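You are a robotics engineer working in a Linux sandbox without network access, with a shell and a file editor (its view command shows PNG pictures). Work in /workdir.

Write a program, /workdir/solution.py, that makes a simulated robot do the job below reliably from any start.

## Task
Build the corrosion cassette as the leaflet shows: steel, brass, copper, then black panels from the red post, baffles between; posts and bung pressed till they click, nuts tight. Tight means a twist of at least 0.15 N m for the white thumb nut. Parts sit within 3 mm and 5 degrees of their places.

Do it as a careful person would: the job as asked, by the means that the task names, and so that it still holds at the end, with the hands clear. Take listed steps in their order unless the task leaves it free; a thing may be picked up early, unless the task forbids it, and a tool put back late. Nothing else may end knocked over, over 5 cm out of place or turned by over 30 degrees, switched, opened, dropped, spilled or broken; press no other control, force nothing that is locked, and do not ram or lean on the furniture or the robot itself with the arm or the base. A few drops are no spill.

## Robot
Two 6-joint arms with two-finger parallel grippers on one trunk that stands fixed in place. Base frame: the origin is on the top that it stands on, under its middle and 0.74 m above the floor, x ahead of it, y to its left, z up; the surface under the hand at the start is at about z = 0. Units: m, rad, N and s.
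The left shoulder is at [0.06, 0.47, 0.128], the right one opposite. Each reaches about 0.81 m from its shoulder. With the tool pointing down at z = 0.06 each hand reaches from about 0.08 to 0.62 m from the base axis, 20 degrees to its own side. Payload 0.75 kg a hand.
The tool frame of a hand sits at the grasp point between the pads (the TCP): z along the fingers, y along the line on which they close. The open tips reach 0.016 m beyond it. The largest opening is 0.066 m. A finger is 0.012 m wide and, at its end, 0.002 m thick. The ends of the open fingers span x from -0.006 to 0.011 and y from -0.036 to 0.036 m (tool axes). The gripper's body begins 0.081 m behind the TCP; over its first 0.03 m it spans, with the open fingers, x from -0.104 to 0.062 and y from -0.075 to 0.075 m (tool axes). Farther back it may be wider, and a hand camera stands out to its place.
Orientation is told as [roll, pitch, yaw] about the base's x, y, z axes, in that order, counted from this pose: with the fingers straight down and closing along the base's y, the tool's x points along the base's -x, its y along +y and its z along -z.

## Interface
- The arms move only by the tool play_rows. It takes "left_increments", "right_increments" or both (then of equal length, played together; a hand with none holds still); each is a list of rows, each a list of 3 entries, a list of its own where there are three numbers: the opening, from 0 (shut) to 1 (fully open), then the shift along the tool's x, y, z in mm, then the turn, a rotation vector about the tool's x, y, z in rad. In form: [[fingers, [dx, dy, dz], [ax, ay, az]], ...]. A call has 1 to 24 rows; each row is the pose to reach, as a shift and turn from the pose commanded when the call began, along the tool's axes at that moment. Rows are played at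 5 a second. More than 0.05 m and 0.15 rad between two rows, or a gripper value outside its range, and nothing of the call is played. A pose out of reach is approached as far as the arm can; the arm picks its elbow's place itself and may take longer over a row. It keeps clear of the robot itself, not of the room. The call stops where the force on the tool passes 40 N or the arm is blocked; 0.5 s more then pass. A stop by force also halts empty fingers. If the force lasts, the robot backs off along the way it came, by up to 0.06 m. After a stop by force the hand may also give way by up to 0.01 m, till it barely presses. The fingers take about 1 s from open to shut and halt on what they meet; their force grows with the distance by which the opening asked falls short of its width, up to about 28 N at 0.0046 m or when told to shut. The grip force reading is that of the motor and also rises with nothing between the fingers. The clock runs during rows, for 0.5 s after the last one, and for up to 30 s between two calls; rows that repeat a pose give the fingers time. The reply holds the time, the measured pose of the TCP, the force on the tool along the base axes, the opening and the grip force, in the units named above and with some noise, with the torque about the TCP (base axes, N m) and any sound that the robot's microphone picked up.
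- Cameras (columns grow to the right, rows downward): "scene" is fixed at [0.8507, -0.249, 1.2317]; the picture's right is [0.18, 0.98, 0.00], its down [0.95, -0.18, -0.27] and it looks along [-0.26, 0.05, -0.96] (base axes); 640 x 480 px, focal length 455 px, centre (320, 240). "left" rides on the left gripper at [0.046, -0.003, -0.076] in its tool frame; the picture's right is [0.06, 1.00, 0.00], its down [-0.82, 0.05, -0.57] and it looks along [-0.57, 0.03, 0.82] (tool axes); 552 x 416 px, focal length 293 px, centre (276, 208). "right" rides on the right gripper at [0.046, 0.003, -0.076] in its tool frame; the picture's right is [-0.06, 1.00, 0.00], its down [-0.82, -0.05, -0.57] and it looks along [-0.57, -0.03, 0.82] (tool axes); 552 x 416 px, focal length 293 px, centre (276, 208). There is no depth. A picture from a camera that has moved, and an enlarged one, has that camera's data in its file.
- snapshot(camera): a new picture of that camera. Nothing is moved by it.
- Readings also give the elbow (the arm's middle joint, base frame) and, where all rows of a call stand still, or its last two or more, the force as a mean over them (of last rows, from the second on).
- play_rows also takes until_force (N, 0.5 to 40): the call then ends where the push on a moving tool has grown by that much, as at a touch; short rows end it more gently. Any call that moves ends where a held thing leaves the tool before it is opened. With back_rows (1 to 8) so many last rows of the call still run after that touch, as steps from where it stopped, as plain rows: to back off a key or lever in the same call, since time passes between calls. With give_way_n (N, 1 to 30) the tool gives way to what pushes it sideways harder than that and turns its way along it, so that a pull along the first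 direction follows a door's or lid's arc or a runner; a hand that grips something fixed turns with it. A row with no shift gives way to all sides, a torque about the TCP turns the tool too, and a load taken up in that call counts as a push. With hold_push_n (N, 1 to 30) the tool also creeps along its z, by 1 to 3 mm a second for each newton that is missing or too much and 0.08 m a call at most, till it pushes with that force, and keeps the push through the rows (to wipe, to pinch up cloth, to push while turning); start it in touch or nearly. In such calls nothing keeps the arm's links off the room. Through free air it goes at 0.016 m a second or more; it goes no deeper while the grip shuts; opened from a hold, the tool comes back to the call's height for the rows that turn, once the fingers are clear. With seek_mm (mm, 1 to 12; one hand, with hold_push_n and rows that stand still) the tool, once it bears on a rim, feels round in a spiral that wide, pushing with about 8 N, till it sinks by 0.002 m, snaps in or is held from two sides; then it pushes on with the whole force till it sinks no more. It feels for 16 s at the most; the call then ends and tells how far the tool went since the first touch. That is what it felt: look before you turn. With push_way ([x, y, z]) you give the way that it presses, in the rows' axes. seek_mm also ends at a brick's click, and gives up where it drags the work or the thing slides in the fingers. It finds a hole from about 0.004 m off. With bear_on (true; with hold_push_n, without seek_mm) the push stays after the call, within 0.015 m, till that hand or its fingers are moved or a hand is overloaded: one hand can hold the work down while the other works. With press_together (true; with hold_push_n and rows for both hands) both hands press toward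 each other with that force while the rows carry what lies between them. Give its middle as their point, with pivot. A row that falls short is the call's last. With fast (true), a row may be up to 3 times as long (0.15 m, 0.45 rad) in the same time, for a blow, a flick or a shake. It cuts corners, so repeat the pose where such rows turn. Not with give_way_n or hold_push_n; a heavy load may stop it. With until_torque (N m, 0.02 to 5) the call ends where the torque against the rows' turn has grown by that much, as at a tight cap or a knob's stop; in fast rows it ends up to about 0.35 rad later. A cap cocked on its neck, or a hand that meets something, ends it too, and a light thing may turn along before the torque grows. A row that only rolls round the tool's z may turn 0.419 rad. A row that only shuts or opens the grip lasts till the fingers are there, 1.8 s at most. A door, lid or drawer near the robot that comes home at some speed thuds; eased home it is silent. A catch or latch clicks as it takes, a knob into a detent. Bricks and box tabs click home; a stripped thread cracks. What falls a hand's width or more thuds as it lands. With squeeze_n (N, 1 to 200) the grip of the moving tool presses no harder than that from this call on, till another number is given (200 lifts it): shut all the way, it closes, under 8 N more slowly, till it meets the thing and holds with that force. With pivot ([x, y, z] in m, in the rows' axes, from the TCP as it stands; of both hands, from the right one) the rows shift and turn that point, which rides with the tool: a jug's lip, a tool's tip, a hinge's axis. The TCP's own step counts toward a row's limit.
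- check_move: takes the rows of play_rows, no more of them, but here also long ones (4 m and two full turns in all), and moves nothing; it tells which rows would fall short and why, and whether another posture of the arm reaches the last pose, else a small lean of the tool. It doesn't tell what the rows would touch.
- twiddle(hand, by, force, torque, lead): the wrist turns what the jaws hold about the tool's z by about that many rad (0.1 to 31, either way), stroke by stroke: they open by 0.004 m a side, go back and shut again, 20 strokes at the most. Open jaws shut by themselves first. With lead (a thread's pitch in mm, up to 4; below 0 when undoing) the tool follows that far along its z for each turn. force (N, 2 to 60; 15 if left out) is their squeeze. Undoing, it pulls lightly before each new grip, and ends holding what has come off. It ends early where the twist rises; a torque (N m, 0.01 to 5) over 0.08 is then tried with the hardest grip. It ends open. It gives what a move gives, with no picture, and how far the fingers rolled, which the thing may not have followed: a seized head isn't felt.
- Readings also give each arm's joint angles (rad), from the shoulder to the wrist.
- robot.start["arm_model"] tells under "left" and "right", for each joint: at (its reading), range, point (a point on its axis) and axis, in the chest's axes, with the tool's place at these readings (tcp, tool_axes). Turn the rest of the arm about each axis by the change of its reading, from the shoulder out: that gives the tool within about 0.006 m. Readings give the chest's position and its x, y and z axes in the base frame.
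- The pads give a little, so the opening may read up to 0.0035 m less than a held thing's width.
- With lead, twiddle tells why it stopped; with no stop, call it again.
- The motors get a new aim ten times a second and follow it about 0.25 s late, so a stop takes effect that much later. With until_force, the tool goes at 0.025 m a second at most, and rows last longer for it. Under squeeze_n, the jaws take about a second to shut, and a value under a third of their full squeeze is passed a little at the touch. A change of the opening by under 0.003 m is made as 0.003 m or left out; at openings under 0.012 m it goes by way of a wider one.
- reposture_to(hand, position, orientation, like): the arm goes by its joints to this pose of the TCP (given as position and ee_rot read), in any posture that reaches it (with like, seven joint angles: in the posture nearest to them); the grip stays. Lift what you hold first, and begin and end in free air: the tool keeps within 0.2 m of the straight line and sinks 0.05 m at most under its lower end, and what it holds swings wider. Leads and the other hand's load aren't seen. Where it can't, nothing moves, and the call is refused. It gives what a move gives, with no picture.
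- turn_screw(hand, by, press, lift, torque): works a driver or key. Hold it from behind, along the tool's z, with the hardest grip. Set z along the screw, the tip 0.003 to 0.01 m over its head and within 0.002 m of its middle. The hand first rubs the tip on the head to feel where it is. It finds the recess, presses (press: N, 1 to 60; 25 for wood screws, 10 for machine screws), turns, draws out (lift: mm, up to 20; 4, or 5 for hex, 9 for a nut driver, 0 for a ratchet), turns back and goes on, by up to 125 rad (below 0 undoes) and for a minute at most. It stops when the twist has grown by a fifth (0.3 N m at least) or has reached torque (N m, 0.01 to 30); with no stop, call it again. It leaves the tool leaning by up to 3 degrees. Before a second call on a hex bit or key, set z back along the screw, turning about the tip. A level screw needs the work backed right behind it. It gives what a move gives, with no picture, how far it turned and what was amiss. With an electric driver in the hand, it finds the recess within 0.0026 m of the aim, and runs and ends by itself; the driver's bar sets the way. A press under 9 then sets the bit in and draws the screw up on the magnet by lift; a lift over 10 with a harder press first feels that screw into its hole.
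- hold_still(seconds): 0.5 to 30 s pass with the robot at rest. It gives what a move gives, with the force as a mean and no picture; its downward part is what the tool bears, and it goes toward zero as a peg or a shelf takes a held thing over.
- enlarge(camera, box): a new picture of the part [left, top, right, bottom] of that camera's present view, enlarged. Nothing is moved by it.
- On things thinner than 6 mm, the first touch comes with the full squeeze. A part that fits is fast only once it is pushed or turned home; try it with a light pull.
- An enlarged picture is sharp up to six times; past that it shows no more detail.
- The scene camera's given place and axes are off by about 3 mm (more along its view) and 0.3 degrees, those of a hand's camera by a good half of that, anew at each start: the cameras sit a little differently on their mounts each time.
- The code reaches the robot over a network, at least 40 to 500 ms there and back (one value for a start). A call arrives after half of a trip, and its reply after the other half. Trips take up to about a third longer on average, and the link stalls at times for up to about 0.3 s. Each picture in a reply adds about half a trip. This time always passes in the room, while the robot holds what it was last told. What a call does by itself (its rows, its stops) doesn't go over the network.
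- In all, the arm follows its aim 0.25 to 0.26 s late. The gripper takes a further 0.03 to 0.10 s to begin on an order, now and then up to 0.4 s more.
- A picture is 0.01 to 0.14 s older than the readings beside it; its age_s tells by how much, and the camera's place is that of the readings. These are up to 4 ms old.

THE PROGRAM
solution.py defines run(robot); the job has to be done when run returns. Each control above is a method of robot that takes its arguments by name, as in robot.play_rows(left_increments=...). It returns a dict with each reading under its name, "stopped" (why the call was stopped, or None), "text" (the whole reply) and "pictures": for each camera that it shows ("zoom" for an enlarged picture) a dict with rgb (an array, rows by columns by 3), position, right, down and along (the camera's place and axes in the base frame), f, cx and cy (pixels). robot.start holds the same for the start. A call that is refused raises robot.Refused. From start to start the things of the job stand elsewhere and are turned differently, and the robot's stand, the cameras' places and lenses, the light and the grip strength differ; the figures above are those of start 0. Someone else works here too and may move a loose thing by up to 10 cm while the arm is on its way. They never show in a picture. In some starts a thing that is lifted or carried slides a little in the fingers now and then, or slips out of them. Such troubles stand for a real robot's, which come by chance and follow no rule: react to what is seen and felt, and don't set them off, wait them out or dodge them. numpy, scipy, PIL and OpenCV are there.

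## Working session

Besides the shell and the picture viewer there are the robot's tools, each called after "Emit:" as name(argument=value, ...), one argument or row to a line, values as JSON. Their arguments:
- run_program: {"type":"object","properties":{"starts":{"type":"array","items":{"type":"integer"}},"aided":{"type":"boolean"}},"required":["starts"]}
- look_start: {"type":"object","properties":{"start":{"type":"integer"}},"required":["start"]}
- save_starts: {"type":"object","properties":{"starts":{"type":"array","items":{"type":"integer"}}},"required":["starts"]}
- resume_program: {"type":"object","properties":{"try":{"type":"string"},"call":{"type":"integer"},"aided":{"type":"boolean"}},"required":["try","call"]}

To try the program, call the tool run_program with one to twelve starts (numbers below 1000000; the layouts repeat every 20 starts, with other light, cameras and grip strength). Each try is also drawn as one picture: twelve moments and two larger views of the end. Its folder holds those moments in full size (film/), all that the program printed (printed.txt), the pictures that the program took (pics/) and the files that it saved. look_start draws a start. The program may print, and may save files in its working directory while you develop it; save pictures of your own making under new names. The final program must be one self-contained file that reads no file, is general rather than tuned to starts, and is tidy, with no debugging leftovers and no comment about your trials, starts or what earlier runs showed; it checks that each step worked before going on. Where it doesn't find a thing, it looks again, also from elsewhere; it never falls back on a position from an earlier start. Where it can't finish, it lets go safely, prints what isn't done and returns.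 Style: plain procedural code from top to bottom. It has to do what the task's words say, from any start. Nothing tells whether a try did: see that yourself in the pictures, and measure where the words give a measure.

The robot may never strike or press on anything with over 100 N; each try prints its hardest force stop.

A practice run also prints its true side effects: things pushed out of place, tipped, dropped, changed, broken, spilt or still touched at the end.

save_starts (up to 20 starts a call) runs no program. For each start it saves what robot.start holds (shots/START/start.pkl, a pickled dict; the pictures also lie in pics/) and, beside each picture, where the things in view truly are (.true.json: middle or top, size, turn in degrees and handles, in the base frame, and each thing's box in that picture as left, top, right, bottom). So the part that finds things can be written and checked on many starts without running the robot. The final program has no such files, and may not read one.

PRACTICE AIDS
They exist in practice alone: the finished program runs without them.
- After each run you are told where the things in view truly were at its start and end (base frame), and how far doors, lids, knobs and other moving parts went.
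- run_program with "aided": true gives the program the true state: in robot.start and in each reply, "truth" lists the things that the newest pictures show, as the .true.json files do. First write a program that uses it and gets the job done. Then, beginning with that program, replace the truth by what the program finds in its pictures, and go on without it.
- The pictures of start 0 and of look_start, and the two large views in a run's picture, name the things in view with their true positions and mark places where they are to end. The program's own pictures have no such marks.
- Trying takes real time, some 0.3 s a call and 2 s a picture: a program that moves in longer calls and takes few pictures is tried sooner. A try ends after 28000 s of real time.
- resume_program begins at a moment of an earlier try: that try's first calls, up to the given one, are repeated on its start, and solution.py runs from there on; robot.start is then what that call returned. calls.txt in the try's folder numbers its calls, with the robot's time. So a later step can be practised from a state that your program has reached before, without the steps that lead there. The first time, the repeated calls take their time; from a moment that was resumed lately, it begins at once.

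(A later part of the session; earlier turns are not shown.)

```bash
cd /workdir/dev; cat p7_look.py p9a_plan.py p9d_run.py
```

```text
# ---------------------------------------------------------------- measuring with the cameras

def plain_view(camera):
    """The whole field of a camera as it stands, without taking a picture."""
    picture = LINK["first pictures"][camera]
    return dict(rgb=picture["rgb"], T=where(camera + " lens"), f=picture["f"],
                centre=np.array([picture["cx"], picture["cy"]]) - 0.5)


def take_picture(camera, corners=None):
    """A new picture, enlarged to hold the given pixels of the whole field."""
    size = np.array(plain_view(camera)["rgb"].shape[1::-1])
    low, high = (0 * size, size) if corners is None else (corners.min(0).clip(0, size), corners.max(0).clip(0, size))
    half = max(1 / 6, ((high - low) / size).max()) * size / 2
    if half[0] > 0.45 * size[0]:
        picture = call("snapshot", camera=camera)["pictures"][camera]
    else:
        middle = np.clip((low + high) / 2, half, size - half)
        edges = np.rint(np.r_[middle - half, middle + half]).astype(int).tolist()
        picture = call("enlarge", camera=camera, box=edges)["pictures"]["zoom"]
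    creep = np.eye(4) if camera == "scene" else inv(ARM[camera]["read"] @ ARM[camera]["mount"]) @ camera_frame(picture)
    return dict(view_of(picture, where(camera + " lens") @ creep), camera=camera, creep=creep)


def picture_of(camera, points, margin=0.012):
    around = (points[:, None] + margin * np.r_[np.eye(3), -np.eye(3)]).reshape(-1, 3)
    return take_picture(camera, project(plain_view(camera), around))


def screens_for(camera, but):
    """All that may hide something from a camera."""
    out = things(but)
    for hand in HANDS:
        out += finger_things(hand) if hand == camera else arm_things(hand)
    return out


def group_of(name):
    """A thing's own shape with the parts that sit fast on it."""
    names = [other for other, node in NODES.items() if node["parent"] == name and node.get("fast")]
    return [name] + names, [(NODES[name]["form"], np.eye(4))] + [(NODES[n]["form"], NODES[n]["T"]) for n in names]


def refresh(view):
    """Give a view the place of its camera as it is now believed to be."""
    view["T"] = where(view["camera"] + " lens") @ view["creep"]
    return view


def try_fit(name, view, spread=0, parts=None, screens=None):
    """Fit a thing to a picture without believing it yet."""
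    lens = refresh(view)["camera"] + " lens"
    names, parts = ([name], parts) if parts else group_of(name)
    prior = 2 * spread_against(name, lens) + doubt(0.5, 0.2) + spread
    screens = screens_for(view["camera"], names) if screens is None else screens
    T, information, share, count = fit([view], parts, where(name), prior, screens)
    step = step_of(inv(where(name)) @ T)
    return dict(name=name, lens=lens, T=T, step=step, information=information, share=share, count=count,
                pull=(information + np.linalg.inv(prior)) @ step)


def believe(found, floor=doubt(0.12, 0.08)):
    """Take a fit into the belief; no picture is trusted to better than about a tenth of a millimetre."""
    soften = np.linalg.inv(np.eye(6) + found["information"] @ floor)
    learn(sway_against(found["name"], found["lens"]), soften @ found["information"], soften @ found["pull"])


def measure(name, view, least=None, stray=None):
    """Measure a thing in a picture: True if it is there, False if not, None if it is out of sight.

    If it fits badly where it should be, it is looked for as far off as it may have strayed or the arm may have bent."""
    bent = 5 * FLEX * (view["camera"] in HANDS and NODES[name]["parent"] != view["camera"])
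    found = try_fit(name, view)
    least = least or (0.5 if NODES[name]["form"] is NUT else 0.7)
    if found["count"] < 25:
        return None
    for size in (0.1, 1) if stray is not None else ():
        if found["share"] < least + 0.15:
            farther = try_fit(name, view, size * (stray + bent))
            if farther["count"] > 0.5 * found["count"] and farther["share"] > max(least, found["share"]) + 0.06 + 4 / found["count"]:
                loosen(name, size * stray)
                loosen(view["camera"] if bent.any() else name, size * bent)
                found = farther
    if found["share"] >= least:
        believe(found)
    return found["share"] >= least


def corners_of(name):
    return apply(where(name), NODES[name]["form"]["corners"])


def learn_lens(hand):
    """The open fingertips show where the lens sits on its hand."""
    parts = [(form, inv(where(hand)) @ T) for form, T in finger_things(hand, FINGERTIPS)]
    found = try_fit(hand, take_picture(hand), parts=parts, screens=[])
    if found["share"] > 0.75:
        believe(found)


def sight(hand, tool, groups, screens):
    """How much of each group of points a hand's camera would see from a tool frame; the worst seen counts most."""
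    view = dict(plain_view(hand), T=tool @ NODES[hand + " lens"]["T"])
    own = [(form, tool @ inv(where(hand)) @ T) for form, T in finger_things(hand)]
    points = np.concatenate(groups)
    seen = inside(view, project(view, points), 15) & ((points - view["T"][:3, 3]) @ view["T"][:3, 2] > 0.03)
    seen[seen] = ~hidden(points[seen], view["T"][:3, 3], own, 3 * MM)
    seen[seen] = ~hidden(points[seen], view["T"][:3, 3], screens)
    shares = [part.mean() for part in np.split(seen, np.cumsum([len(group) for group in groups])[:-1])]
    return (np.min(shares) + np.mean(shares)) / 2


def aim_camera(hand, groups, distance, liking, but=(), content=0.0):
    """Bring a hand's camera to where it sees the groups of points well, from a direction that it likes.

    It stays where it is if that costs less than it is content with, or about as little as any other place."""
    count, target = 5000, np.mean([group.mean(0) for group in groups], 0)
    ways = unit(RANDOM.normal(size=(count, 3)))
    ways[:, 2] = np.abs(ways[:, 2])
    sideways = unit(np.cross(ways, RANDOM.normal(size=(count, 3))))
    R = np.stack([sideways, np.cross(-ways, sideways), -ways], -1) @ about(X, RANDOM.uniform(-0.4, 0.05, count))
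    cameras = frame(R, target + ways * distance * RANDOM.uniform(0.8, 2, (count, 1)))
    tools = np.r_[where(hand)[None], cameras @ inv(NODES[hand + " lens"]["T"])]
    q = joints_to(hand, tools)
    eyes = (tools @ NODES[hand + " lens"]["T"])[:, :3, 3] - target
    costs = 0.5 * strain(q) + 3 * np.abs(np.log(np.linalg.norm(eyes, axis=1) / distance)) + liking(unit(eyes))
    costs[1:] += 0.7 + 0.3 * np.linalg.norm(q[1:] - q[0], axis=1)
    order = np.r_[0, np.argsort(costs[1:])[:900] + 1]
    order = order[np.isfinite(costs[order])]
    screens, best = things(but) + arm_things(OTHER[hand]), (np.inf, None)
    for batch in np.array_split(order, 45):
        if len(batch) and costs[batch].min() < best[0]:
            for k in batch[room_for(hand, q[batch]) > np.where(batch, 30 * MM, 20 * MM)]:
                cost = costs[k] + 8 * (1 - sight(hand, tools[k], groups, screens)) if costs[k] < best[0] else np.inf
                best = min(best, (cost - 100 * (k == 0 and cost < content), k), key=lambda pair: pair[0])
    if best[1]:
        travel(hand, q[best[1]], False)
    return best[1] is not None


# ---------------------------------------------------------------- planning: which hand, which grip, and what lies between

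STANDOFF = shift(0, 0, -45)
GAPE, SLACK = 13 * MM, 6 * MM
HANDOVER, STAGING = 3.0, 4.0


def crowding(room):
    return np.where(room < -1.5 * MM, np.inf, np.interp(room / MM, [-1.5, 0, 2, 4, 7, 12], [10, 5, 2.5, 1.2, 0.4, 0]))


def tool_costs(hand, tools, openings, wake=True):
    """What it costs to work at tool frames, with the fingers open so wide, coming from behind and leaving upward.

    At a price, the gripper's body makes do with less room than it needs."""
    q = joints_to(hand, tools)
    costs, openings = strain(q), np.broadcast_to(openings, q.shape[:-1])
    good = np.isfinite(costs)
    for near in (moved(tools[good], 0.04 * Z), tools[good] @ STANDOFF):
        costs[good] += 0.3 * strain(joints_to(hand, near))
    flat = costs.reshape(-1)
    for opening in np.unique(openings):
        points, needs = hand_points(opening, wake)
        chosen = np.flatnonzero(np.isfinite(costs) & (openings == opening))
        for some in np.array_split(chosen, len(chosen) // 500 + 1):
            room = room_at(apply(tools.reshape(-1, 4, 4)[some], points)) - needs
            room = np.maximum(room, room / (1 + 0.26 * needs / MM)).min(-1, initial=1)
            flat[some] += crowding(room) + crowding(0.7 * link_room(link_points(hand, q.reshape(-1, 6)[some])))
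    return costs


def spot_costs(hand, kind, spots, grips, openings, wake=True):
    """The same for a part at each spot, turned in each of its like ways and held in each grip."""
    return tool_costs(hand, spots[:, None, None] @ kind["turns"][:, None] @ grips, openings, wake)


def pair_costs(kind, grips, widths):
    """What it costs the other hand to take over from each of the grips, by each like turn and grip of its own."""
    pairs = inv(grips)[:, None, None] @ kind["turns"][:, None] @ kind["grips"]
    apart = np.degrees(np.arccos(pairs[..., 2, 2].clip(-1, 1)))
    costs = np.where((apart > 44) & (apart < 151), np.abs(apart - 90) / 60 + 8 * (kind["size"] < 0.02), np.inf)
    for width in np.unique(kind["widths"]):
        points, needs = (column[::2] for column in hand_points(width + GAPE))
        for k, own in enumerate(widths):
            chosen = np.isfinite(costs[k]) & (kind["widths"] == width)
            taker = apply(pairs[k][chosen], points)
            folded = np.abs(taker[..., 1:2]) * Y + taker * [1, 0, 1]
            gaps = [gap_to(GRIPPER, taker) - 6 * MM] + [gap_to(FINGERS[1], folded - o / 2 * Y) for o in (own, own + GAPE)]
            costs[k][chosen] += crowding((np.min(gaps, 0) - needs).min(-1, initial=1) - 2 * MM)
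    return costs + HANDOVER


def free_spots(kind):
    """Flat, empty places that both arms come near, with the part set down on them in each steady way."""
    points = np.array([(x, y, 0) for x in np.arange(0.24, 0.66, 0.01) for y in np.arange(-0.4, 0.4, 0.01)])
    relief = relief_at(points)
    around = relief_at(points[:, None] + ring_points(0.026, 0))[..., 0]
    points[:, 2] = relief[:, 0] * MM
    flat = (relief[:, REACHES == 28][:, 0] <= relief[:, 0] + 1) & (around.min(1) >= relief[:, 0] - 1) & (relief[:, 0] < 22)
    far = np.max([np.linalg.norm(points - ARM[hand]["shoulder"], axis=1) for hand in HANDS], 0)
    chosen = []
    for k in np.argsort(far + 0.0004 * (relief[:, -3:] - relief[:, :1]).mean(1)):
        if flat[k] and len(chosen) < 10 and all(np.linalg.norm(points[k] - other) > 0.055 for other in chosen):
            chosen.append(points[k])
    poses = [frame(turn(Z, yaw)) @ pose for pose in kind["rests"][:kind["steady"]]
             for yaw in (range(0, 360, 20) if abs(pose[2, 2]) < 0.5 else [0])]
    poses = [moved(T, -apply(T, kind["middle"]) * [1, 1, 0] - apply(T, kind["hull"])[:, 2].min() * Z) for T in poses]
    return np.array([moved(T, point) for point in chosen for T in poses]).reshape(-1, 4, 4)


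def prospects(name, goal, handing, staging):
    """For each hand and grip, the least that is left to pay until the part is in its place."""
    kind = NODES[name]["kind"]
    goal = moved(where("base") @ goal, kind["drop"] * Z)
    left = {hand: spot_costs(hand, kind, goal[None], kind["grips"], kind["widths"] + SLACK, False).min((0, 1)) + kind["costs"]
            for hand in HANDS}
    spots = free_spots(kind) if staging and kind["steady"] else np.zeros((0, 4, 4))
    at_spots = {hand: spot_costs(hand, kind, spots, kind["grips"], kind["widths"] + GAPE).min(1) for hand in HANDS}
    if handing and "pairs" not in kind:
        kind["pairs"] = pair_costs(kind, kind["grips"], kind["widths"]).min(1)
    for _ in range(3):
        from_spots = np.min([(at_spots[hand] + left[hand]).min(1) for hand in HANDS], 0) + STAGING
        for hand in HANDS:
            onward = (at_spots[hand] + from_spots[:, None]).min(0, initial=np.inf)
            if handing:
                onward = np.minimum(onward, (kind["pairs"] + left[OTHER[hand]]).min(1))
            left[hand] = np.minimum(left[hand], onward + kind["costs"])
    return dict(left=left, goal=goal, spots=spots, from_spots=from_spots)


def least(costs):
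    """The least of the costs and where it stands."""
    if not costs.size:
        return np.inf, None
    return costs.min(), np.unravel_index(costs.argmin(), costs.shape)


def best_take(name, plan, askew):
    """The cost, hand, grip, width and skew with which to take up a part. Met askew, a bar tips square to the pads."""
    kind, options = NODES[name]["kind"], []
    for degrees in (0, -12, 12, -22, 22) if askew and kind["size"] > 0.1 else [0]:
        skew = shift(0, 0, 10) @ frame(turn(X, degrees)) @ shift(0, 0, -10 - abs(degrees) / 7)
        for hand in HANDS:
            costs = spot_costs(hand, kind, where(name)[None], kind["grips"] @ skew, kind["widths"] + GAPE)[0] + plan["left"][hand]
            cost, (t, g) = least(costs + RANDOM.uniform(0, 0.01 + NODES[name].get("misses", 0), costs.shape))
            options.append((cost + abs(degrees) / 5, hand, kind["turns"][t] @ kind["grips"][g], kind["widths"][g], skew))
    return min(options, key=lambda option: option[0])


def best_next(name, plan, handing):
    """The cost of going on with a held part, what to do with it next, and where or with which grip."""
    node = NODES[name]
    kind, hand, grip, width = node["kind"], node["parent"], inv(node["T"])[None], node["width"]
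    cost, (_, t, _) = least(spot_costs(hand, kind, plan["goal"][None], grip, width + SLACK, False))
    options = [(cost, "insert", kind["turns"][t])]
    cost, at = least(spot_costs(hand, kind, plan["spots"], grip, width + GAPE)[..., 0] + plan["from_spots"][:, None])
    if at:
        options.append((cost, "set down", plan["spots"][at[0]] @ kind["turns"][at[1]]))
    if handing:
        costs = pair_costs(kind, grip, [width])[0] + plan["left"][OTHER[hand]]
        order = [np.unravel_index(k, costs.shape) for k in np.argsort(costs, None)[:6] if np.isfinite(costs.flat[k])]
        options.append((costs.min(), "hand over", [(kind["turns"][t] @ kind["grips"][g], kind["widths"][g]) for t, g in order]))
    return min(options, key=lambda option: option[0])


def meeting(name, grip):
    """Joint angles for the hand that holds a part, at which the other hand can take it in this grip."""
    giver, count = NODES[name]["parent"], 6000
    taker, pair = OTHER[giver], NODES[name]["T"] @ grip
    places = RANDOM.uniform([0.3, -0.25, 0.1], [0.58, 0.25, 0.3], (count, 3))
    tools = frame(Rotation.from_quat(RANDOM.normal(size=(count, 4))).as_matrix(), places)
    q = {giver: joints_to(giver, tools), taker: joints_to(taker, tools @ pair)}
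    costs = strain(q[giver]) + strain(q[taker]) + 0.3 * strain(joints_to(taker, tools @ pair @ STANDOFF))
    costs += 0.3 * strain(joints_to(giver, tools @ STANDOFF)) + 12 * places[:, 2] + 0.01 * relief_at(places)[:, -4]
    costs += 0.3 * (np.abs(q[giver][:, 3]) + np.abs(q[taker][:, 3]))
    for k in np.argsort(costs)[:150]:
        links = {hand: link_points(hand, q[hand][k]) for hand in HANDS}
        bodies = {giver: apply(tools[k], load_points(giver)[0]), taker: apply(tools[k] @ pair, hand_points(0.03)[0])}
        apart = min(cKDTree(links[hand]).query(np.r_[links[OTHER[hand]], bodies[OTHER[hand]]])[0].min() for hand in HANDS)
        room = min(min(room_at(bodies[hand]).min(), link_room(links[hand])) for hand in HANDS)
        if np.isfinite(costs[k]) and apart > 0.1 and room > 0.027:
            return q[giver][k]
    return None


# ---------------------------------------------------------------- the job

def steps():
    """The leaflet's steps in their order: the colour and kind of each part, and its place on the base."""
    return ([("orange", "bung", shift(-80, -48, 18)), ("blue", "rail", shift(0, -24, 18)),
             ("blue", "rail", shift(0, 24, 18) @ frame(turn(Z, 180)))]
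            + [(colour, "panel", shift(x, 0, 26)) for colour, x in zip(PANEL_ORDER, SLOTS)]
            + [("red", "post", shift(-148, 0, 18)), ("green", "post", shift(148, 0, 18)), ("grey", "keeper", shift(0, 0, 87))]
            + [("white", "nut", shift(x, 0, 99)) for x in (-148, 148)] + [("purple", "tag", shift(70, -52, 18))])


def parts_left(colour=None, kind=None):
    return [name for name, node in NODES.items() if node.get("colour") and not node.get("done")
            and (kind is None or node["colour"] == colour and node["kind"] is KINDS[kind])]


def do_step(colour, kind, goal):
    names = [name for name in parts_left(colour, kind) if is_known(name)]
    if not names:
        raise Trouble(f"no {colour} {kind} is to be seen")
    name = bring(names, moved(goal, THREAD * Z) if kind == "nut" else goal)
    if kind == "nut":
        screw_down(name, goal)
    set_node(name, frame(NODES[name]["place"][:3, :3], goal[:3, 3]), doubt(0.3, 0.5), "base", fast=kind in ("rail", "post"), done=True)


def draw_back():
    """Bring both arms up out of the work and to rest, with what they hold."""
    for hand in HANDS:
        if not ARM[hand]["holds"]:
            set_fingers(hand, max(ARM[hand]["opening"], ARM[hand]["width"] + SLACK))
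    map_room()
    for hand in sorted(HANDS, key=lambda hand: bool(ARM[hand]["holds"])):
        if room_for(hand, joints(hand)[None])[0] < 10 * MM:
            (lift if ARM[hand]["holds"] else back_off)(hand)
        way = joints(hand) - np.outer([0, 0.2], np.eye(6)[1])
        if where(hand)[2, 3] < 0.16 and shortfall(hand, way) < 5 * MM:
            play(hand, in_rows(hand, way))
        rest(hand)


def take_stock_again():
    """After a mishap, see what has moved and find it again."""
    draw_back()
    view = survey()
    for name in filter(is_known, FIXTURES):
        after_contact(name)
        NODES[name]["known"] = measure(name, crop(view, corners_of(name)), 0.6, may_have_slid(name)) is not False
    if not find_fixtures(view) and not is_known("base"):
        raise Trouble("the base cannot be seen")
    for name in filter(is_known, parts_left()):
        if NODES[name]["parent"] not in HANDS:
            least = 0.6 if NODES[name]["parent"] is None else 0.4
            NODES[name]["known"] = measure(name, crop(view, corners_of(name)), least) is not False
    for name in parts_left():
        if not is_known(name):
            NODES[name].pop("place", None)
            find_fallen(name, view)
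    map_room()


def let_go_safely():
    """Lay down what the hands still hold, and leave the arms clear of the work."""
    for hand in HANDS:
        name = ARM[hand]["holds"]
        if name:
            map_room()
            spots = free_spots(dict(NODES[name]["kind"], steady=3))
            spots = spots[:, None] @ NODES[name]["kind"]["turns"]
            cost, at = least(tool_costs(hand, tool_for(name, spots), NODES[name]["width"] + GAPE))
            if np.isfinite(cost):
                set_down(name, spots[at])
    draw_back()


def run(robot):
    begin(robot)
    left, reason = steps(), None
    try:
        take_stock()
        mishaps = 0
        while left and mishaps < 7:
            try:
                if mishaps:
                    take_stock_again()
                do_step(*left[0])
                left, mishaps = left[1:], 0
            except (Trouble, robot.Refused) as trouble:
                reason, mishaps = trouble, mishaps + 1
                for name in parts_left(*left[0][:2]):
                    NODES[name]["misses"] = 0.7 * mishaps
        let_go_safely()
    except (Trouble, robot.Refused) as trouble:
        reason = trouble
    if left:
        print(f"Stopped, as {reason}. Not done:", ", ".join(f"{colour} {kind}" for colour, kind, _ in left))
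    else:
        print("The cassette is built.")
```

```bash
cd /workdir/dev; cat p9b_handle.py p9c_nuts.py
```

```text
# ---------------------------------------------------------------- handling parts

FIXTURES = ("base", "board", "rack")
PADS = np.array([3, 0, 12]) * MM


def in_tool_axes(name, millimetres, degrees):
    """A doubt about a held part that is given at the pads, along the tool's axes."""
    carry = adjoint(inv(NODES[name]["T"]) @ frame(p=PADS))
    return carry @ doubt(np.array(millimetres), np.array(degrees)) @ carry.T


def may_have_slid(name):
    """How far off a thing is looked for. A held one slides only along the pads, a large one only along the table."""
    node = NODES[name]
    if node["parent"] in HANDS:
        return in_tool_axes(name, [8, 1, 8], [4, 15, 2])
    if name in FIXTURES:
        return upright_doubt(where(name), [8, 8, 0], [0, 0, 3])
    return doubt(0, 0) if node.get("done") else doubt(4, 7) if "place" in node else doubt(10, 12)


def after_contact(name):
    """A touch may have shifted a thing a little on the table, or in the fingers."""
    held = NODES[name]["parent"] in HANDS
    loosen(name, in_tool_axes(name, [1, 0.3, 1], [2, 2, 1]) if held else upright_doubt(where(name), [0.6, 0.6, 0], [0, 0, 0.25]))


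def hold(hand, name, grip, width):
    """Note a part as held. The pads centre it and square it; along them it stays as it was met."""
    met = step_of(inv(where(hand)) @ where(name) @ grip) * [1, 0, 1, 0, 1, 0]
    for arm in ARM.values():
        arm["holds"] = None if arm["holds"] == name else arm["holds"]
    set_node(name, frame_of(met) @ inv(grip), np.zeros((6, 6)), hand, width=width, known=True)
    loosen(name, in_tool_axes(name, [1.2, 0.5, 1.2], [2.5, 2.5, 1.5]))
    ARM[hand]["holds"] = name


def let_go(hand, parent, gap):
    name, ARM[hand]["holds"] = ARM[hand]["holds"], None
    set_fingers(hand, NODES[name]["width"] + gap)
    attach(name, parent)
    loosen(name, doubt(1.5, 2.5))


def lift(hand):
    play(hand, line_to(hand, moved(where(hand), 0.035 * Z), 6 * MM), free=False)


def back_off(hand):
    """Draw a hand back along its fingers, or more steeply if something stands behind it."""
    back = -0.045 * where(hand)[:3, 2]
    ways = [line_to(hand, moved(where(hand), back + share * (0.045 * Z - back))) for share in (0, 0.4, 0.8)]
    play(hand, max(ways, key=lambda way: min(room_at(apply(tool_at(hand, way), GRIPPER_SKIN)).min(), 10 * MM)), free=False)


def look(camera, names, points):
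    """Take a picture of some points and measure some things in it; tells of each whether it is there."""
    view = picture_of(camera, points)
    return [measure(name, view, stray=may_have_slid(name)) for name in names]


def measure_fixtures(view, least=None):
    """Measure the base and the boards in a picture; tells which of them are not where they should be."""
    return [name for name in FIXTURES if is_known(name) and measure(name, view, least, may_have_slid(name)) is False]


def check_fixtures():
    """Close up, one slot looks like the next; so see from above that nobody has moved the base or a board."""
    gone = measure_fixtures(picture_of("scene", np.concatenate([corners_of(name) for name in FIXTURES]), 0), 0.45)
    if gone:
        raise Trouble(f"the {gone[0]} has been moved")


def find_roll(name, view):
    """A post that has fallen may have rolled any way; its square peg tells."""
    screens, spread = screens_for(view["camera"], [name]), doubt(0.3, [0.4, 0.4, 8])
    fits = [fit([refresh(view)], [(POST, np.eye(4))], where(name) @ frame(turn(Z, roll)), spread, screens, most=2000)
            for roll in range(-30, 46, 15)]
    found = max(fits, key=lambda entry: entry[3] * (entry[2] - 0.6))[0]
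    NODES[name]["T"] = NODES[name]["T"] @ frame(turn(Z, heading((inv(where(name)) @ found)[:3, 0])))


def rule_out_lookalikes(name, view):
    """From afar a loose part may be mistaken for itself turned over or, if it is a rail, moved along by some teeth."""
    kind, T = NODES[name]["kind"], where(name)
    others = [frame(turn(axis, 180), kind["middle"]) @ frame(p=-kind["middle"]) for axis in (X, Y, Z)]
    others = [] if kind is KINDS["panel"] or kind is KINDS["tag"] else others[:1] if len(kind["turns"]) > 1 else others
    others += [shift(x, 0, 0) for x in SLOTS if x and kind is KINDS["rail"]]
    screens, spread, fits = screens_for(view["camera"], [name]), doubt(2.5, np.clip(0.2 / kind["size"], 1.5, 8)), []
    for other in [np.eye(4)] + others:
        found, _, share, count = fit([refresh(view)], [(kind["form"], np.eye(4))], T @ other, spread, screens, most=1500)
        fits.append((count * (share - 0.6) * (1 if fits else 1.08) - 10 * bool(fits), found))
    best = max(range(len(fits)), key=lambda k: fits[k][0])
    if best and fits[best][0] > 0:
        set_node(name, fits[best][1], spread)
        measure(name, view)


def close_in(hand, name, grip, width):
    """Come up to a part, look at it, put the fingers round it and shut them. False if it lies otherwise than planned."""
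    node, planned = NODES[name], where(name) @ grip
    ARM[hand]["opening"] = min(FULL_OPENING, width + 36 * MM)
    travel(hand, joints_to(hand, planned @ STANDOFF), node["parent"] not in HANDS)
    check_fixtures()
    view = picture_of(hand, np.r_[corners_of(name), apply(planned, patch((-30, 30), (-30, 30), [15]))])
    measure_fixtures(view)
    seen = measure(name, view, stray=may_have_slid(name) + doubt(2, 1))
    if node["parent"] is None:
        rule_out_lookalikes(name, view)
        seen = seen or measure(name, view)
        if node["kind"] is KINDS["post"]:
            find_roll(name, view)
    if not seen:
        raise Trouble(f"the {name} is not where it was")
    off = step_of(inv(planned) @ where(name) @ grip)
    if np.linalg.norm(off[:3]) > 9 * MM or np.linalg.norm(off[3:]) > 0.2:
        return False
    ARM[hand]["opening"] = min(FULL_OPENING, width + GAPE)
    if all(settle(hand, where(name) @ grip @ shift(0, 0, -back), within * MM, 4) < 5.5 * MM for back, within in ((28, 2), (0, 1))):
        set_fingers(hand, 0)
        if grips_well(hand, width):
            return True
        set_fingers(hand, width + GAPE)
    back_off(hand)
    raise Trouble(f"the {hand} hand has missed the {name}")


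def check_hold(name):
    """See how a part sits in its hand."""
    loosen(name, in_tool_axes(name, [1, 0.2, 1], [1, 2, 0.5]))
    return look(NODES[name]["parent"], [name], corners_of(name))[0]


def take(hand, name, grip, width, skew):
    """Take up a part and lift it clear."""
    support = NODES[name]["parent"]
    if close_in(hand, name, grip @ skew, width):
        NODES[name]["source"] = where(name)
        hold(hand, name, grip, width)
        lift(hand)
        if support:
            after_contact(support)
        elif NODES[name]["kind"] is KINDS["post"]:
            loosen(name, doubt(0, [0, 0, 7]))
        check_hold(name)


def hand_over(name, grips):
    """Pass a part to the other hand, in the first of the grips for which the arms can meet."""
    giver = NODES[name]["parent"]
    taker = OTHER[giver]
    for grip, width in grips:
        posture = meeting(name, grip)
        if posture is not None:
            break
    else:
        raise Trouble("the hands cannot meet")
    travel(giver, posture)
    before = NODES[name]["T"]
    check_hold(name)
    if not has_slid(name, before) and close_in(taker, name, grip, width):
        gap = NODES[name]["width"] + GAPE
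        ARM[giver]["holds"] = None
        set_fingers(giver, gap)
        hold(taker, name, grip, width)
        back_off(giver)
        check_hold(name)


def has_slid(name, before):
    """Whether a held part sits so differently in its hand that the plan for it no longer stands."""
    pads = apply(inv(before), PADS) - apply(inv(NODES[name]["T"]), PADS)
    return np.linalg.norm(pads) > 4 * MM or angle(before[:3, 2], NODES[name]["T"][:3, 2]) > 7


def tool_for(name, T):
    """The tool frame that brings a held part to T."""
    return T @ inv(NODES[name]["T"])


def set_down(name, spot):
    """Put a part down for a while."""
    hand, before = NODES[name]["parent"], NODES[name]["T"]
    travel(hand, joints_to(hand, tool_for(name, moved(spot, 0.03 * Z))))
    check_hold(name)
    if has_slid(name, before):
        return
    settle(hand, tool_for(name, moved(spot, 6 * MM * Z)), 2 * MM)
    play(hand, line_to(hand, tool_for(name, moved(spot, -1.5 * MM * Z)), 3 * MM), free=False)
    let_go(hand, None, GAPE)
    back_off(hand)
    view = picture_of(hand, np.r_[corners_of(name), apply(spot, patch((-30, 30), (-30, 30), (-30, 30)))])
    measure_fixtures(view)
    if not measure(name, view, stray=may_have_slid(name)):
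        raise Trouble(f"the {name} has not stayed where it was put")


# ---------------------------------------------------------------- putting parts in their places

def seat_points(name, goal):
    """Points on the lower end of a held part, and points round the mouth of its place."""
    kind = NODES[name]["kind"]
    low = kind["skin"][kind["skin"][:, 2] < kind["skin"][:, 2].min() + 22 * MM]
    low = low[RANDOM.permutation(len(low))[:40]]
    mouth = apply(where("base") @ goal, low * [1, 1, 0] + (low[:, 2].min() + kind["depth"] + 2 * MM) * Z)
    return apply(where(name), low), mouth


def watch(name, goal, hands):
    """See from the hands how a part stands against its place, and from above too if they leave a doubt."""
    points = np.r_[corners_of(name), seat_points(name, goal)[1], apply(where("base") @ goal, patch((-35, 35), (-35, 35), [0]))]
    names = ["base"] + ["keeper"] * (NODES[name]["kind"] is KINDS["nut"]) + [name]
    seen = [look(hand, names, points) for hand in hands]
    if np.trace(spread_against(name, "base")[:3, :3]) > (0.8 * MM) ** 2 or not all(np.any(np.equal(seen, True), 0)):
        seen.append(look("scene", names, points))
    if not any(any(verdicts[:-1]) for verdicts in seen):
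        raise Trouble("the base is not where it should be")
    if not any(verdicts[-1] for verdicts in seen):
        raise Trouble(f"the {name} is not where it should be")


def offset_of(name, goal):
    """How far a part's middle is from its place, along the axes of that place, and by how many degrees it is off."""
    kind, T = NODES[name]["kind"], inv(where("base") @ goal) @ where(name)
    turned = angle(T[:3, 2], Z) if len(kind["turns"]) > 4 else np.degrees(np.linalg.norm(rotvec(T[:3, :3])))
    return apply(T, kind["middle"]) - kind["middle"], turned


def bear_down(hand, name, forces):
    """Push a part straight down, harder and harder, till it clicks. If it leans, its top is drawn upright."""
    aim, start, clicks = where(hand), where(hand)[:3, 3], LINK["clicks"]
    lean, held = lean_for(hand, where(name)[:3, 3], -Z), ARM[hand]["holds"]
    for force in forces:
        if NODES[name]["kind"]["clicks"] and (held or force == forces[0]):
            lever = (apply(where(hand), PADS) - where(name)[:3, 3])[2] + 3 * MM
            aim = moved(aim, np.clip(-lever * where(name)[:3, 2] * [1, 1, 0], -2 * MM, 2 * MM))
        aim[2, 3] = where(hand)[2, 3]
        stopped = play(hand, joints_to(hand, aim) + np.outer([0.85, 1, 1, 1, 1], force * lean), free=False)
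        if stopped or LINK["clicks"] > clicks or np.linalg.norm(where(hand)[:3, 3] - start) > 12 * MM:
            break
        if held:
            after_contact(name)
            look(OTHER[hand], ["base", name], np.r_[corners_of(name), apply(where(name), patch((-35, 35), (-35, 35), [0]))])
    play(hand, joints(hand) + np.outer([0.5, 0, 0], force * lean), free=False)
    after_contact("base")


def lower(name, goal, aside):
    """Bring a held part down into its place, and press it if it is a push fit. If it stands on the rim, draw it up again."""
    node = NODES[name]
    hand, kind, clicks = node["parent"], node["kind"], LINK["clicks"]

    def above(height):
        return tool_for(name, moved(where("base") @ goal, aside + height * Z))

    def offset():
        after_contact(name)
        after_contact("base")
        watch(name, goal, (OTHER[hand], hand))
        return offset_of(name, goal)[0]

    settle(hand, above(kind["depth"] + 3 * MM), 0.8 * MM)
    for height in (max(kind["depth"] - 6 * MM, 0), kind["drop"] - 1.5 * MM):
        play(hand, line_to(hand, above(height), 2.5 * MM), free=False)
        if offset_of(name, goal)[0][2] > max(height + 2.5 * MM, kind["depth"] - 4 * MM):
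            break
    off = offset()
    if kind["clicks"] and LINK["clicks"] == clicks and (np.linalg.norm(off[:2]) < 2 * MM or off[2] < kind["depth"] - 2 * MM):
        bear_down(hand, name, range(8, 33, 4))
        off = offset()
    node["clicked"] = LINK["clicks"] > clicks
    if node["clicked"] or off[2] < max(kind["drop"] + 2 * MM, kind["depth"] - (2.5 if kind["clicks"] else 4) * MM):
        return True
    play(hand, line_to(hand, moved(where(hand), 8 * MM * Z), 4 * MM), free=False)
    return False


def insert(name, goal):
    """Put a held part in its place and let go of it."""
    node = NODES[name]
    hand, kind, before = node["parent"], node["kind"], node["T"]
    other = OTHER[hand]
    travel(hand, joints_to(hand, tool_for(name, moved(where("base") @ goal, (kind["depth"] + 20 * MM) * Z))))
    check_fixtures()
    loosen(name, in_tool_axes(name, [1, 0.2, 1], [1, 2, 0.5]))
    ARM[other]["opening"] = FULL_OPENING
    own = unit((where(hand + " lens")[:3, 3] - where(name)[:3, 3]) * [1, 1, 0])
    aim_camera(other, [*seat_points(name, goal), apply(where(name), kind["hull"][-40:])], max(0.15, 1.8 * kind["size"]),
               lambda ways: 4 * np.abs(ways[:, 2] - 0.62) + 1.5 * (ways @ own) ** 2, [name], 4.0)
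    watch(name, goal, (other, hand))
    for attempt in range(6):
        if has_slid(name, before):
            return
        settle(hand, tool_for(name, moved(where("base") @ goal, (kind["depth"] + 5 * MM) * Z)), 1.5 * MM)
        watch(name, goal, (other, hand))
        if not has_slid(name, before) and lower(name, goal, turn(Z, 90 * attempt) @ X * MM * (attempt > 1)):
            break
    else:
        raise Trouble(f"the {name} does not go into its place")
    fall = offset_of(name, goal)[0][2] * (node["clicked"] or not kind["clicks"])
    let_go(hand, "base", SLACK)
    node.update(T=moved(node["T"], -fall * Z), place=goal)
    loosen(name, doubt(fall / MM * Z, 0))
    back_off(hand)
    watch(name, goal, (other, hand))


def push_home(name, forces):
    """Push on the crown of a part that stands in its place, with the lowest corners of the fingertips.

    A push fit that leans is pushed on its high side."""
    kind = NODES[name]["kind"]
    neck = 8 * MM * (kind is KINDS["post"])
    pokes = [grip @ shift(4.5 * np.sign(grip[2, 0] - 0.1), 0, 0) for grip, _, _ in grips_at([(0, 0, 0)], [Y], 0, TILTS, beyond=0)]
    pokes = kind["crown"] @ KINDS["nut"]["turns"][:, None] @ np.array(pokes)
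    map_room([name])
    leaning = 3 * (1 + pokes[..., 2, 2]) + np.abs(pokes[..., 0, 1]) * (kind is KINDS["tag"])
    costs = np.array([tool_costs(hand, where(name) @ pokes, 2.5 * neck) + leaning for hand in HANDS])
    cost, (k, *at) = least(costs + RANDOM.uniform(0, 0.3, costs.shape))
    if not np.isfinite(cost):
        raise Trouble(f"the {name} cannot be reached to push it home")
    hand, poke = HANDS[k], pokes[tuple(at)]
    map_room()
    ARM[hand]["opening"] = FULL_OPENING / 2
    travel(hand, joints_to(hand, where(name) @ poke @ STANDOFF))
    watch(name, NODES[name]["place"], [hand])
    slant = where(name)[:3, 2] * [1, 1, 0] * (kind is KINDS["bung"])
    touch = moved(where(name) @ poke, -unit(slant) * min(4 * MM, 0.08 * np.linalg.norm(slant)))
    ARM[hand]["opening"] = 2.5 * neck
    settle(hand, moved(touch, 6 * MM * Z))
    set_fingers(hand, 0)
    clicks, high = LINK["clicks"], 0 if kind["clicks"] else offset_of(name, NODES[name]["place"])[0][2]
    play(hand, line_to(hand, moved(touch, -max(high, 1.5 * MM) * Z), 2.5 * MM), free=False)
    bear_down(hand, name, forces)
    NODES[name]["clicked"] |= LINK["clicks"] > clicks
    loosen(name, doubt(np.array([1, 1, 4]), 4))
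    set_fingers(hand, 2.5 * neck)
    back_off(hand)
    set_fingers(hand, FULL_OPENING / 2)
    watch(name, NODES[name]["place"], [hand])


def is_seated(name):
    """Whether a part that was put in its place sits there as it should; if it only stands high or leans, it is pushed home."""
    node, kind = NODES[name], NODES[name]["kind"]
    for last in (False, False, False, True):
        off, turned = offset_of(name, node["place"])
        low = off[2] < (3 if kind is KINDS["nut"] else 1.8) * MM
        if kind["clicks"] and node["clicked"]:
            if last or low and turned < 3.5:
                return True
        elif np.linalg.norm(off[:2]) > 4 * MM or turned > 8 + 8 * kind["clicks"] or off[2] > kind["depth"] - 2.5 * MM:
            return False
        elif low and (last or not kind["clicks"]):
            return True
        if not last:
            push_home(name, (4, 8) if not kind["clicks"] else range(12, 25 if node["clicked"] else 37, 4))
    return False


def bring(names, goal):
    """Bring one of these parts to a place on the base, and tell which."""
    for _ in range(14):
        names = [name for name in names if NODES[name]["parent"] in HANDS or "place" in NODES[name]] or names
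        if "place" in NODES[names[0]]:
            if is_seated(names[0]):
                return names[0]
            del NODES[names[0]]["place"]
        held = NODES[names[0]]["parent"] in HANDS
        for handing, staging, enough in ((False, False, 4.5), (True, False, 11), (True, True, np.inf)):
            map_room(names if len(names) == 1 else ())
            plan, options = prospects(names[0], goal, handing, staging), []
            for name in names:
                map_room([name])
                options.append((best_next(name, plan, handing) if held else best_take(name, plan, staging)) + (name,))
            cost, what, *how, name = min(options, key=lambda option: option[0])
            if cost < enough:
                break
        else:
            raise Trouble(f"there is no way to handle the {names[0]}")
        map_room()
        if not held:
            take(what, name, *how)
        elif what == "hand over":
            hand_over(name, *how)
        elif what == "set down":
            set_down(name, *how)
        else:
            insert(name, goal @ how[0])
    raise Trouble(f"the {names[0]} does not get to its place")


# ---------------------------------------------------------------- running the nuts down

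PITCH, THREAD, TIGHT = 1.25 * MM, 7 * MM, 0.22


def best_stroke(stud):
    """The hand, the grip and the first and last heading of the best long clockwise stroke round a stud."""
    kind, headings, options = KINDS["nut"], np.arange(720, -1, -10), []
    for hand in HANDS:
        for grip, cost in zip(kind["grips"][kind["grips"][:, 2, 2] < -0.45], kind["costs"][kind["grips"][:, 2, 2] < -0.45]):
            tools = stud @ frame(about(Z, np.radians(headings))) @ grip
            costs = tool_costs(hand, tools, 0.04)
            smooth = np.abs(np.diff(joints_to(hand, tools), axis=0)).max(1) < 0.45
            options += [(costs[a:b + 1].max() + 2 * cost + 30 / (b - a), hand, grip, headings[a], headings[b])
                        for a in range(36) for b in range(a + 3, a + 19) if smooth[a:b].all()]
    cost, *stroke = min(options, key=lambda option: option[0])
    if not np.isfinite(cost):
        raise Trouble("no hand can turn the nut")
    return stroke


def round_nut(name, grip, heading, sink=0.0):
    return frame(where("base")[:3, :3] @ turn(Z, heading), where(name)[:3, 3] - sink * Z) @ grip


def sweep(hand, name, grip, first, last, sink=0.0, **options):
    """Carry a hand round the axis of a nut, from one heading to another."""
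    count = int(abs(last - first) / 7.5) + 1
    shares = np.minimum(np.arange(1, count + 3) / count, 1)
    tools = np.array([round_nut(name, grip, first + s * (last - first), s * sink) for s in shares])
    return play(hand, joints_to(hand, tools), **options)


def twist_taken(hand, name, grip, heading, squeeze):
    """The twist that a nut takes in a few small turns, less what the same turns read with open fingers."""
    readings = []
    for opening in (0.04, 0):
        settle(hand, round_nut(name, grip, heading), tries=3)
        set_fingers(hand, opening, squeeze)
        readings.append([])
        for done in range(0, 20, 4):
            sweep(hand, name, grip, heading - done, heading - done - 4, free=False)
            readings[-1].append(LINK["reply"][hand + "_wrist_torque"][2])
            if not opening and readings[1][-1] - np.median(readings[0]) > TIGHT + 0.06:
                break
    set_fingers(hand, 0.04)
    return max(readings[1]) - np.median(readings[0])


def screw_down(name, seat):
    """Turn a nut down its stud, stroke by stroke, till it takes the twist that is asked for.

    If it binds while it still stands high, it is cocked, and a stroke back frees it."""
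    set_node(name, moved(seat, offset_of(name, seat)[0][2] * Z), doubt([0.3, 0.3, 1.5], 0.5), "base")
    map_room([name])
    hand, grip, first, last = best_stroke(where("base") @ moved(seat, 2 * MM * Z))
    map_room()
    rest(OTHER[hand])
    ARM[hand]["opening"] = 0.04
    travel(hand, joints_to(hand, round_nut(name, grip, first) @ STANDOFF))
    resisted, tests, turned = False, 0, 0
    while turned < 2.2 * THREAD / PITCH * 360 and tests < 10:
        after_contact("base")
        loosen(name, doubt([0.05, 0.05, 0.4], 0.1))
        if look(hand, ["base", "keeper", name], apply(where(name), patch((-45, 45), (-45, 45), (0, 21))))[-1] is False:
            raise Trouble(f"the {name} is not on its stud")
        height = offset_of(name, seat)[0][2]
        start, end = (last, first) if resisted and height > 4 * MM else (first, last)
        if start == first and (resisted or height < -1 * MM):
            if twist_taken(hand, name, grip, first, min(24 + 2 * tests, 30)) > TIGHT:
                return back_off(hand)
            tests += resisted
        if start == last:
            sweep(hand, name, grip, first, last)
        settle(hand, round_nut(name, grip, start), 0.9 * MM, 4)
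        set_fingers(hand, 0, 24)
        sink = PITCH * (start - end) / 360 + 0.5 * MM * (height > 5 * MM)
        stopped = sweep(hand, name, grip, start, end, sink, free=False, until_torque=TIGHT * (1 if start == first else 2))
        resisted = bool(stopped) and start == first
        set_fingers(hand, 0.04)
        reached = first + 20 - (20 - heading((inv(round_nut(name, np.eye(4), first)) @ where(hand) @ inv(grip))[:3, 0])) % 360
        NODES[name]["T"] = moved(NODES[name]["T"], -min(max(height, 0), PITCH * (start - reached) / 360) * Z)
        turned += max(start - reached, 30)
        sweep(hand, name, grip, reached, first)
    back_off(hand)
    raise Trouble(f"the {name} does not come tight")
```

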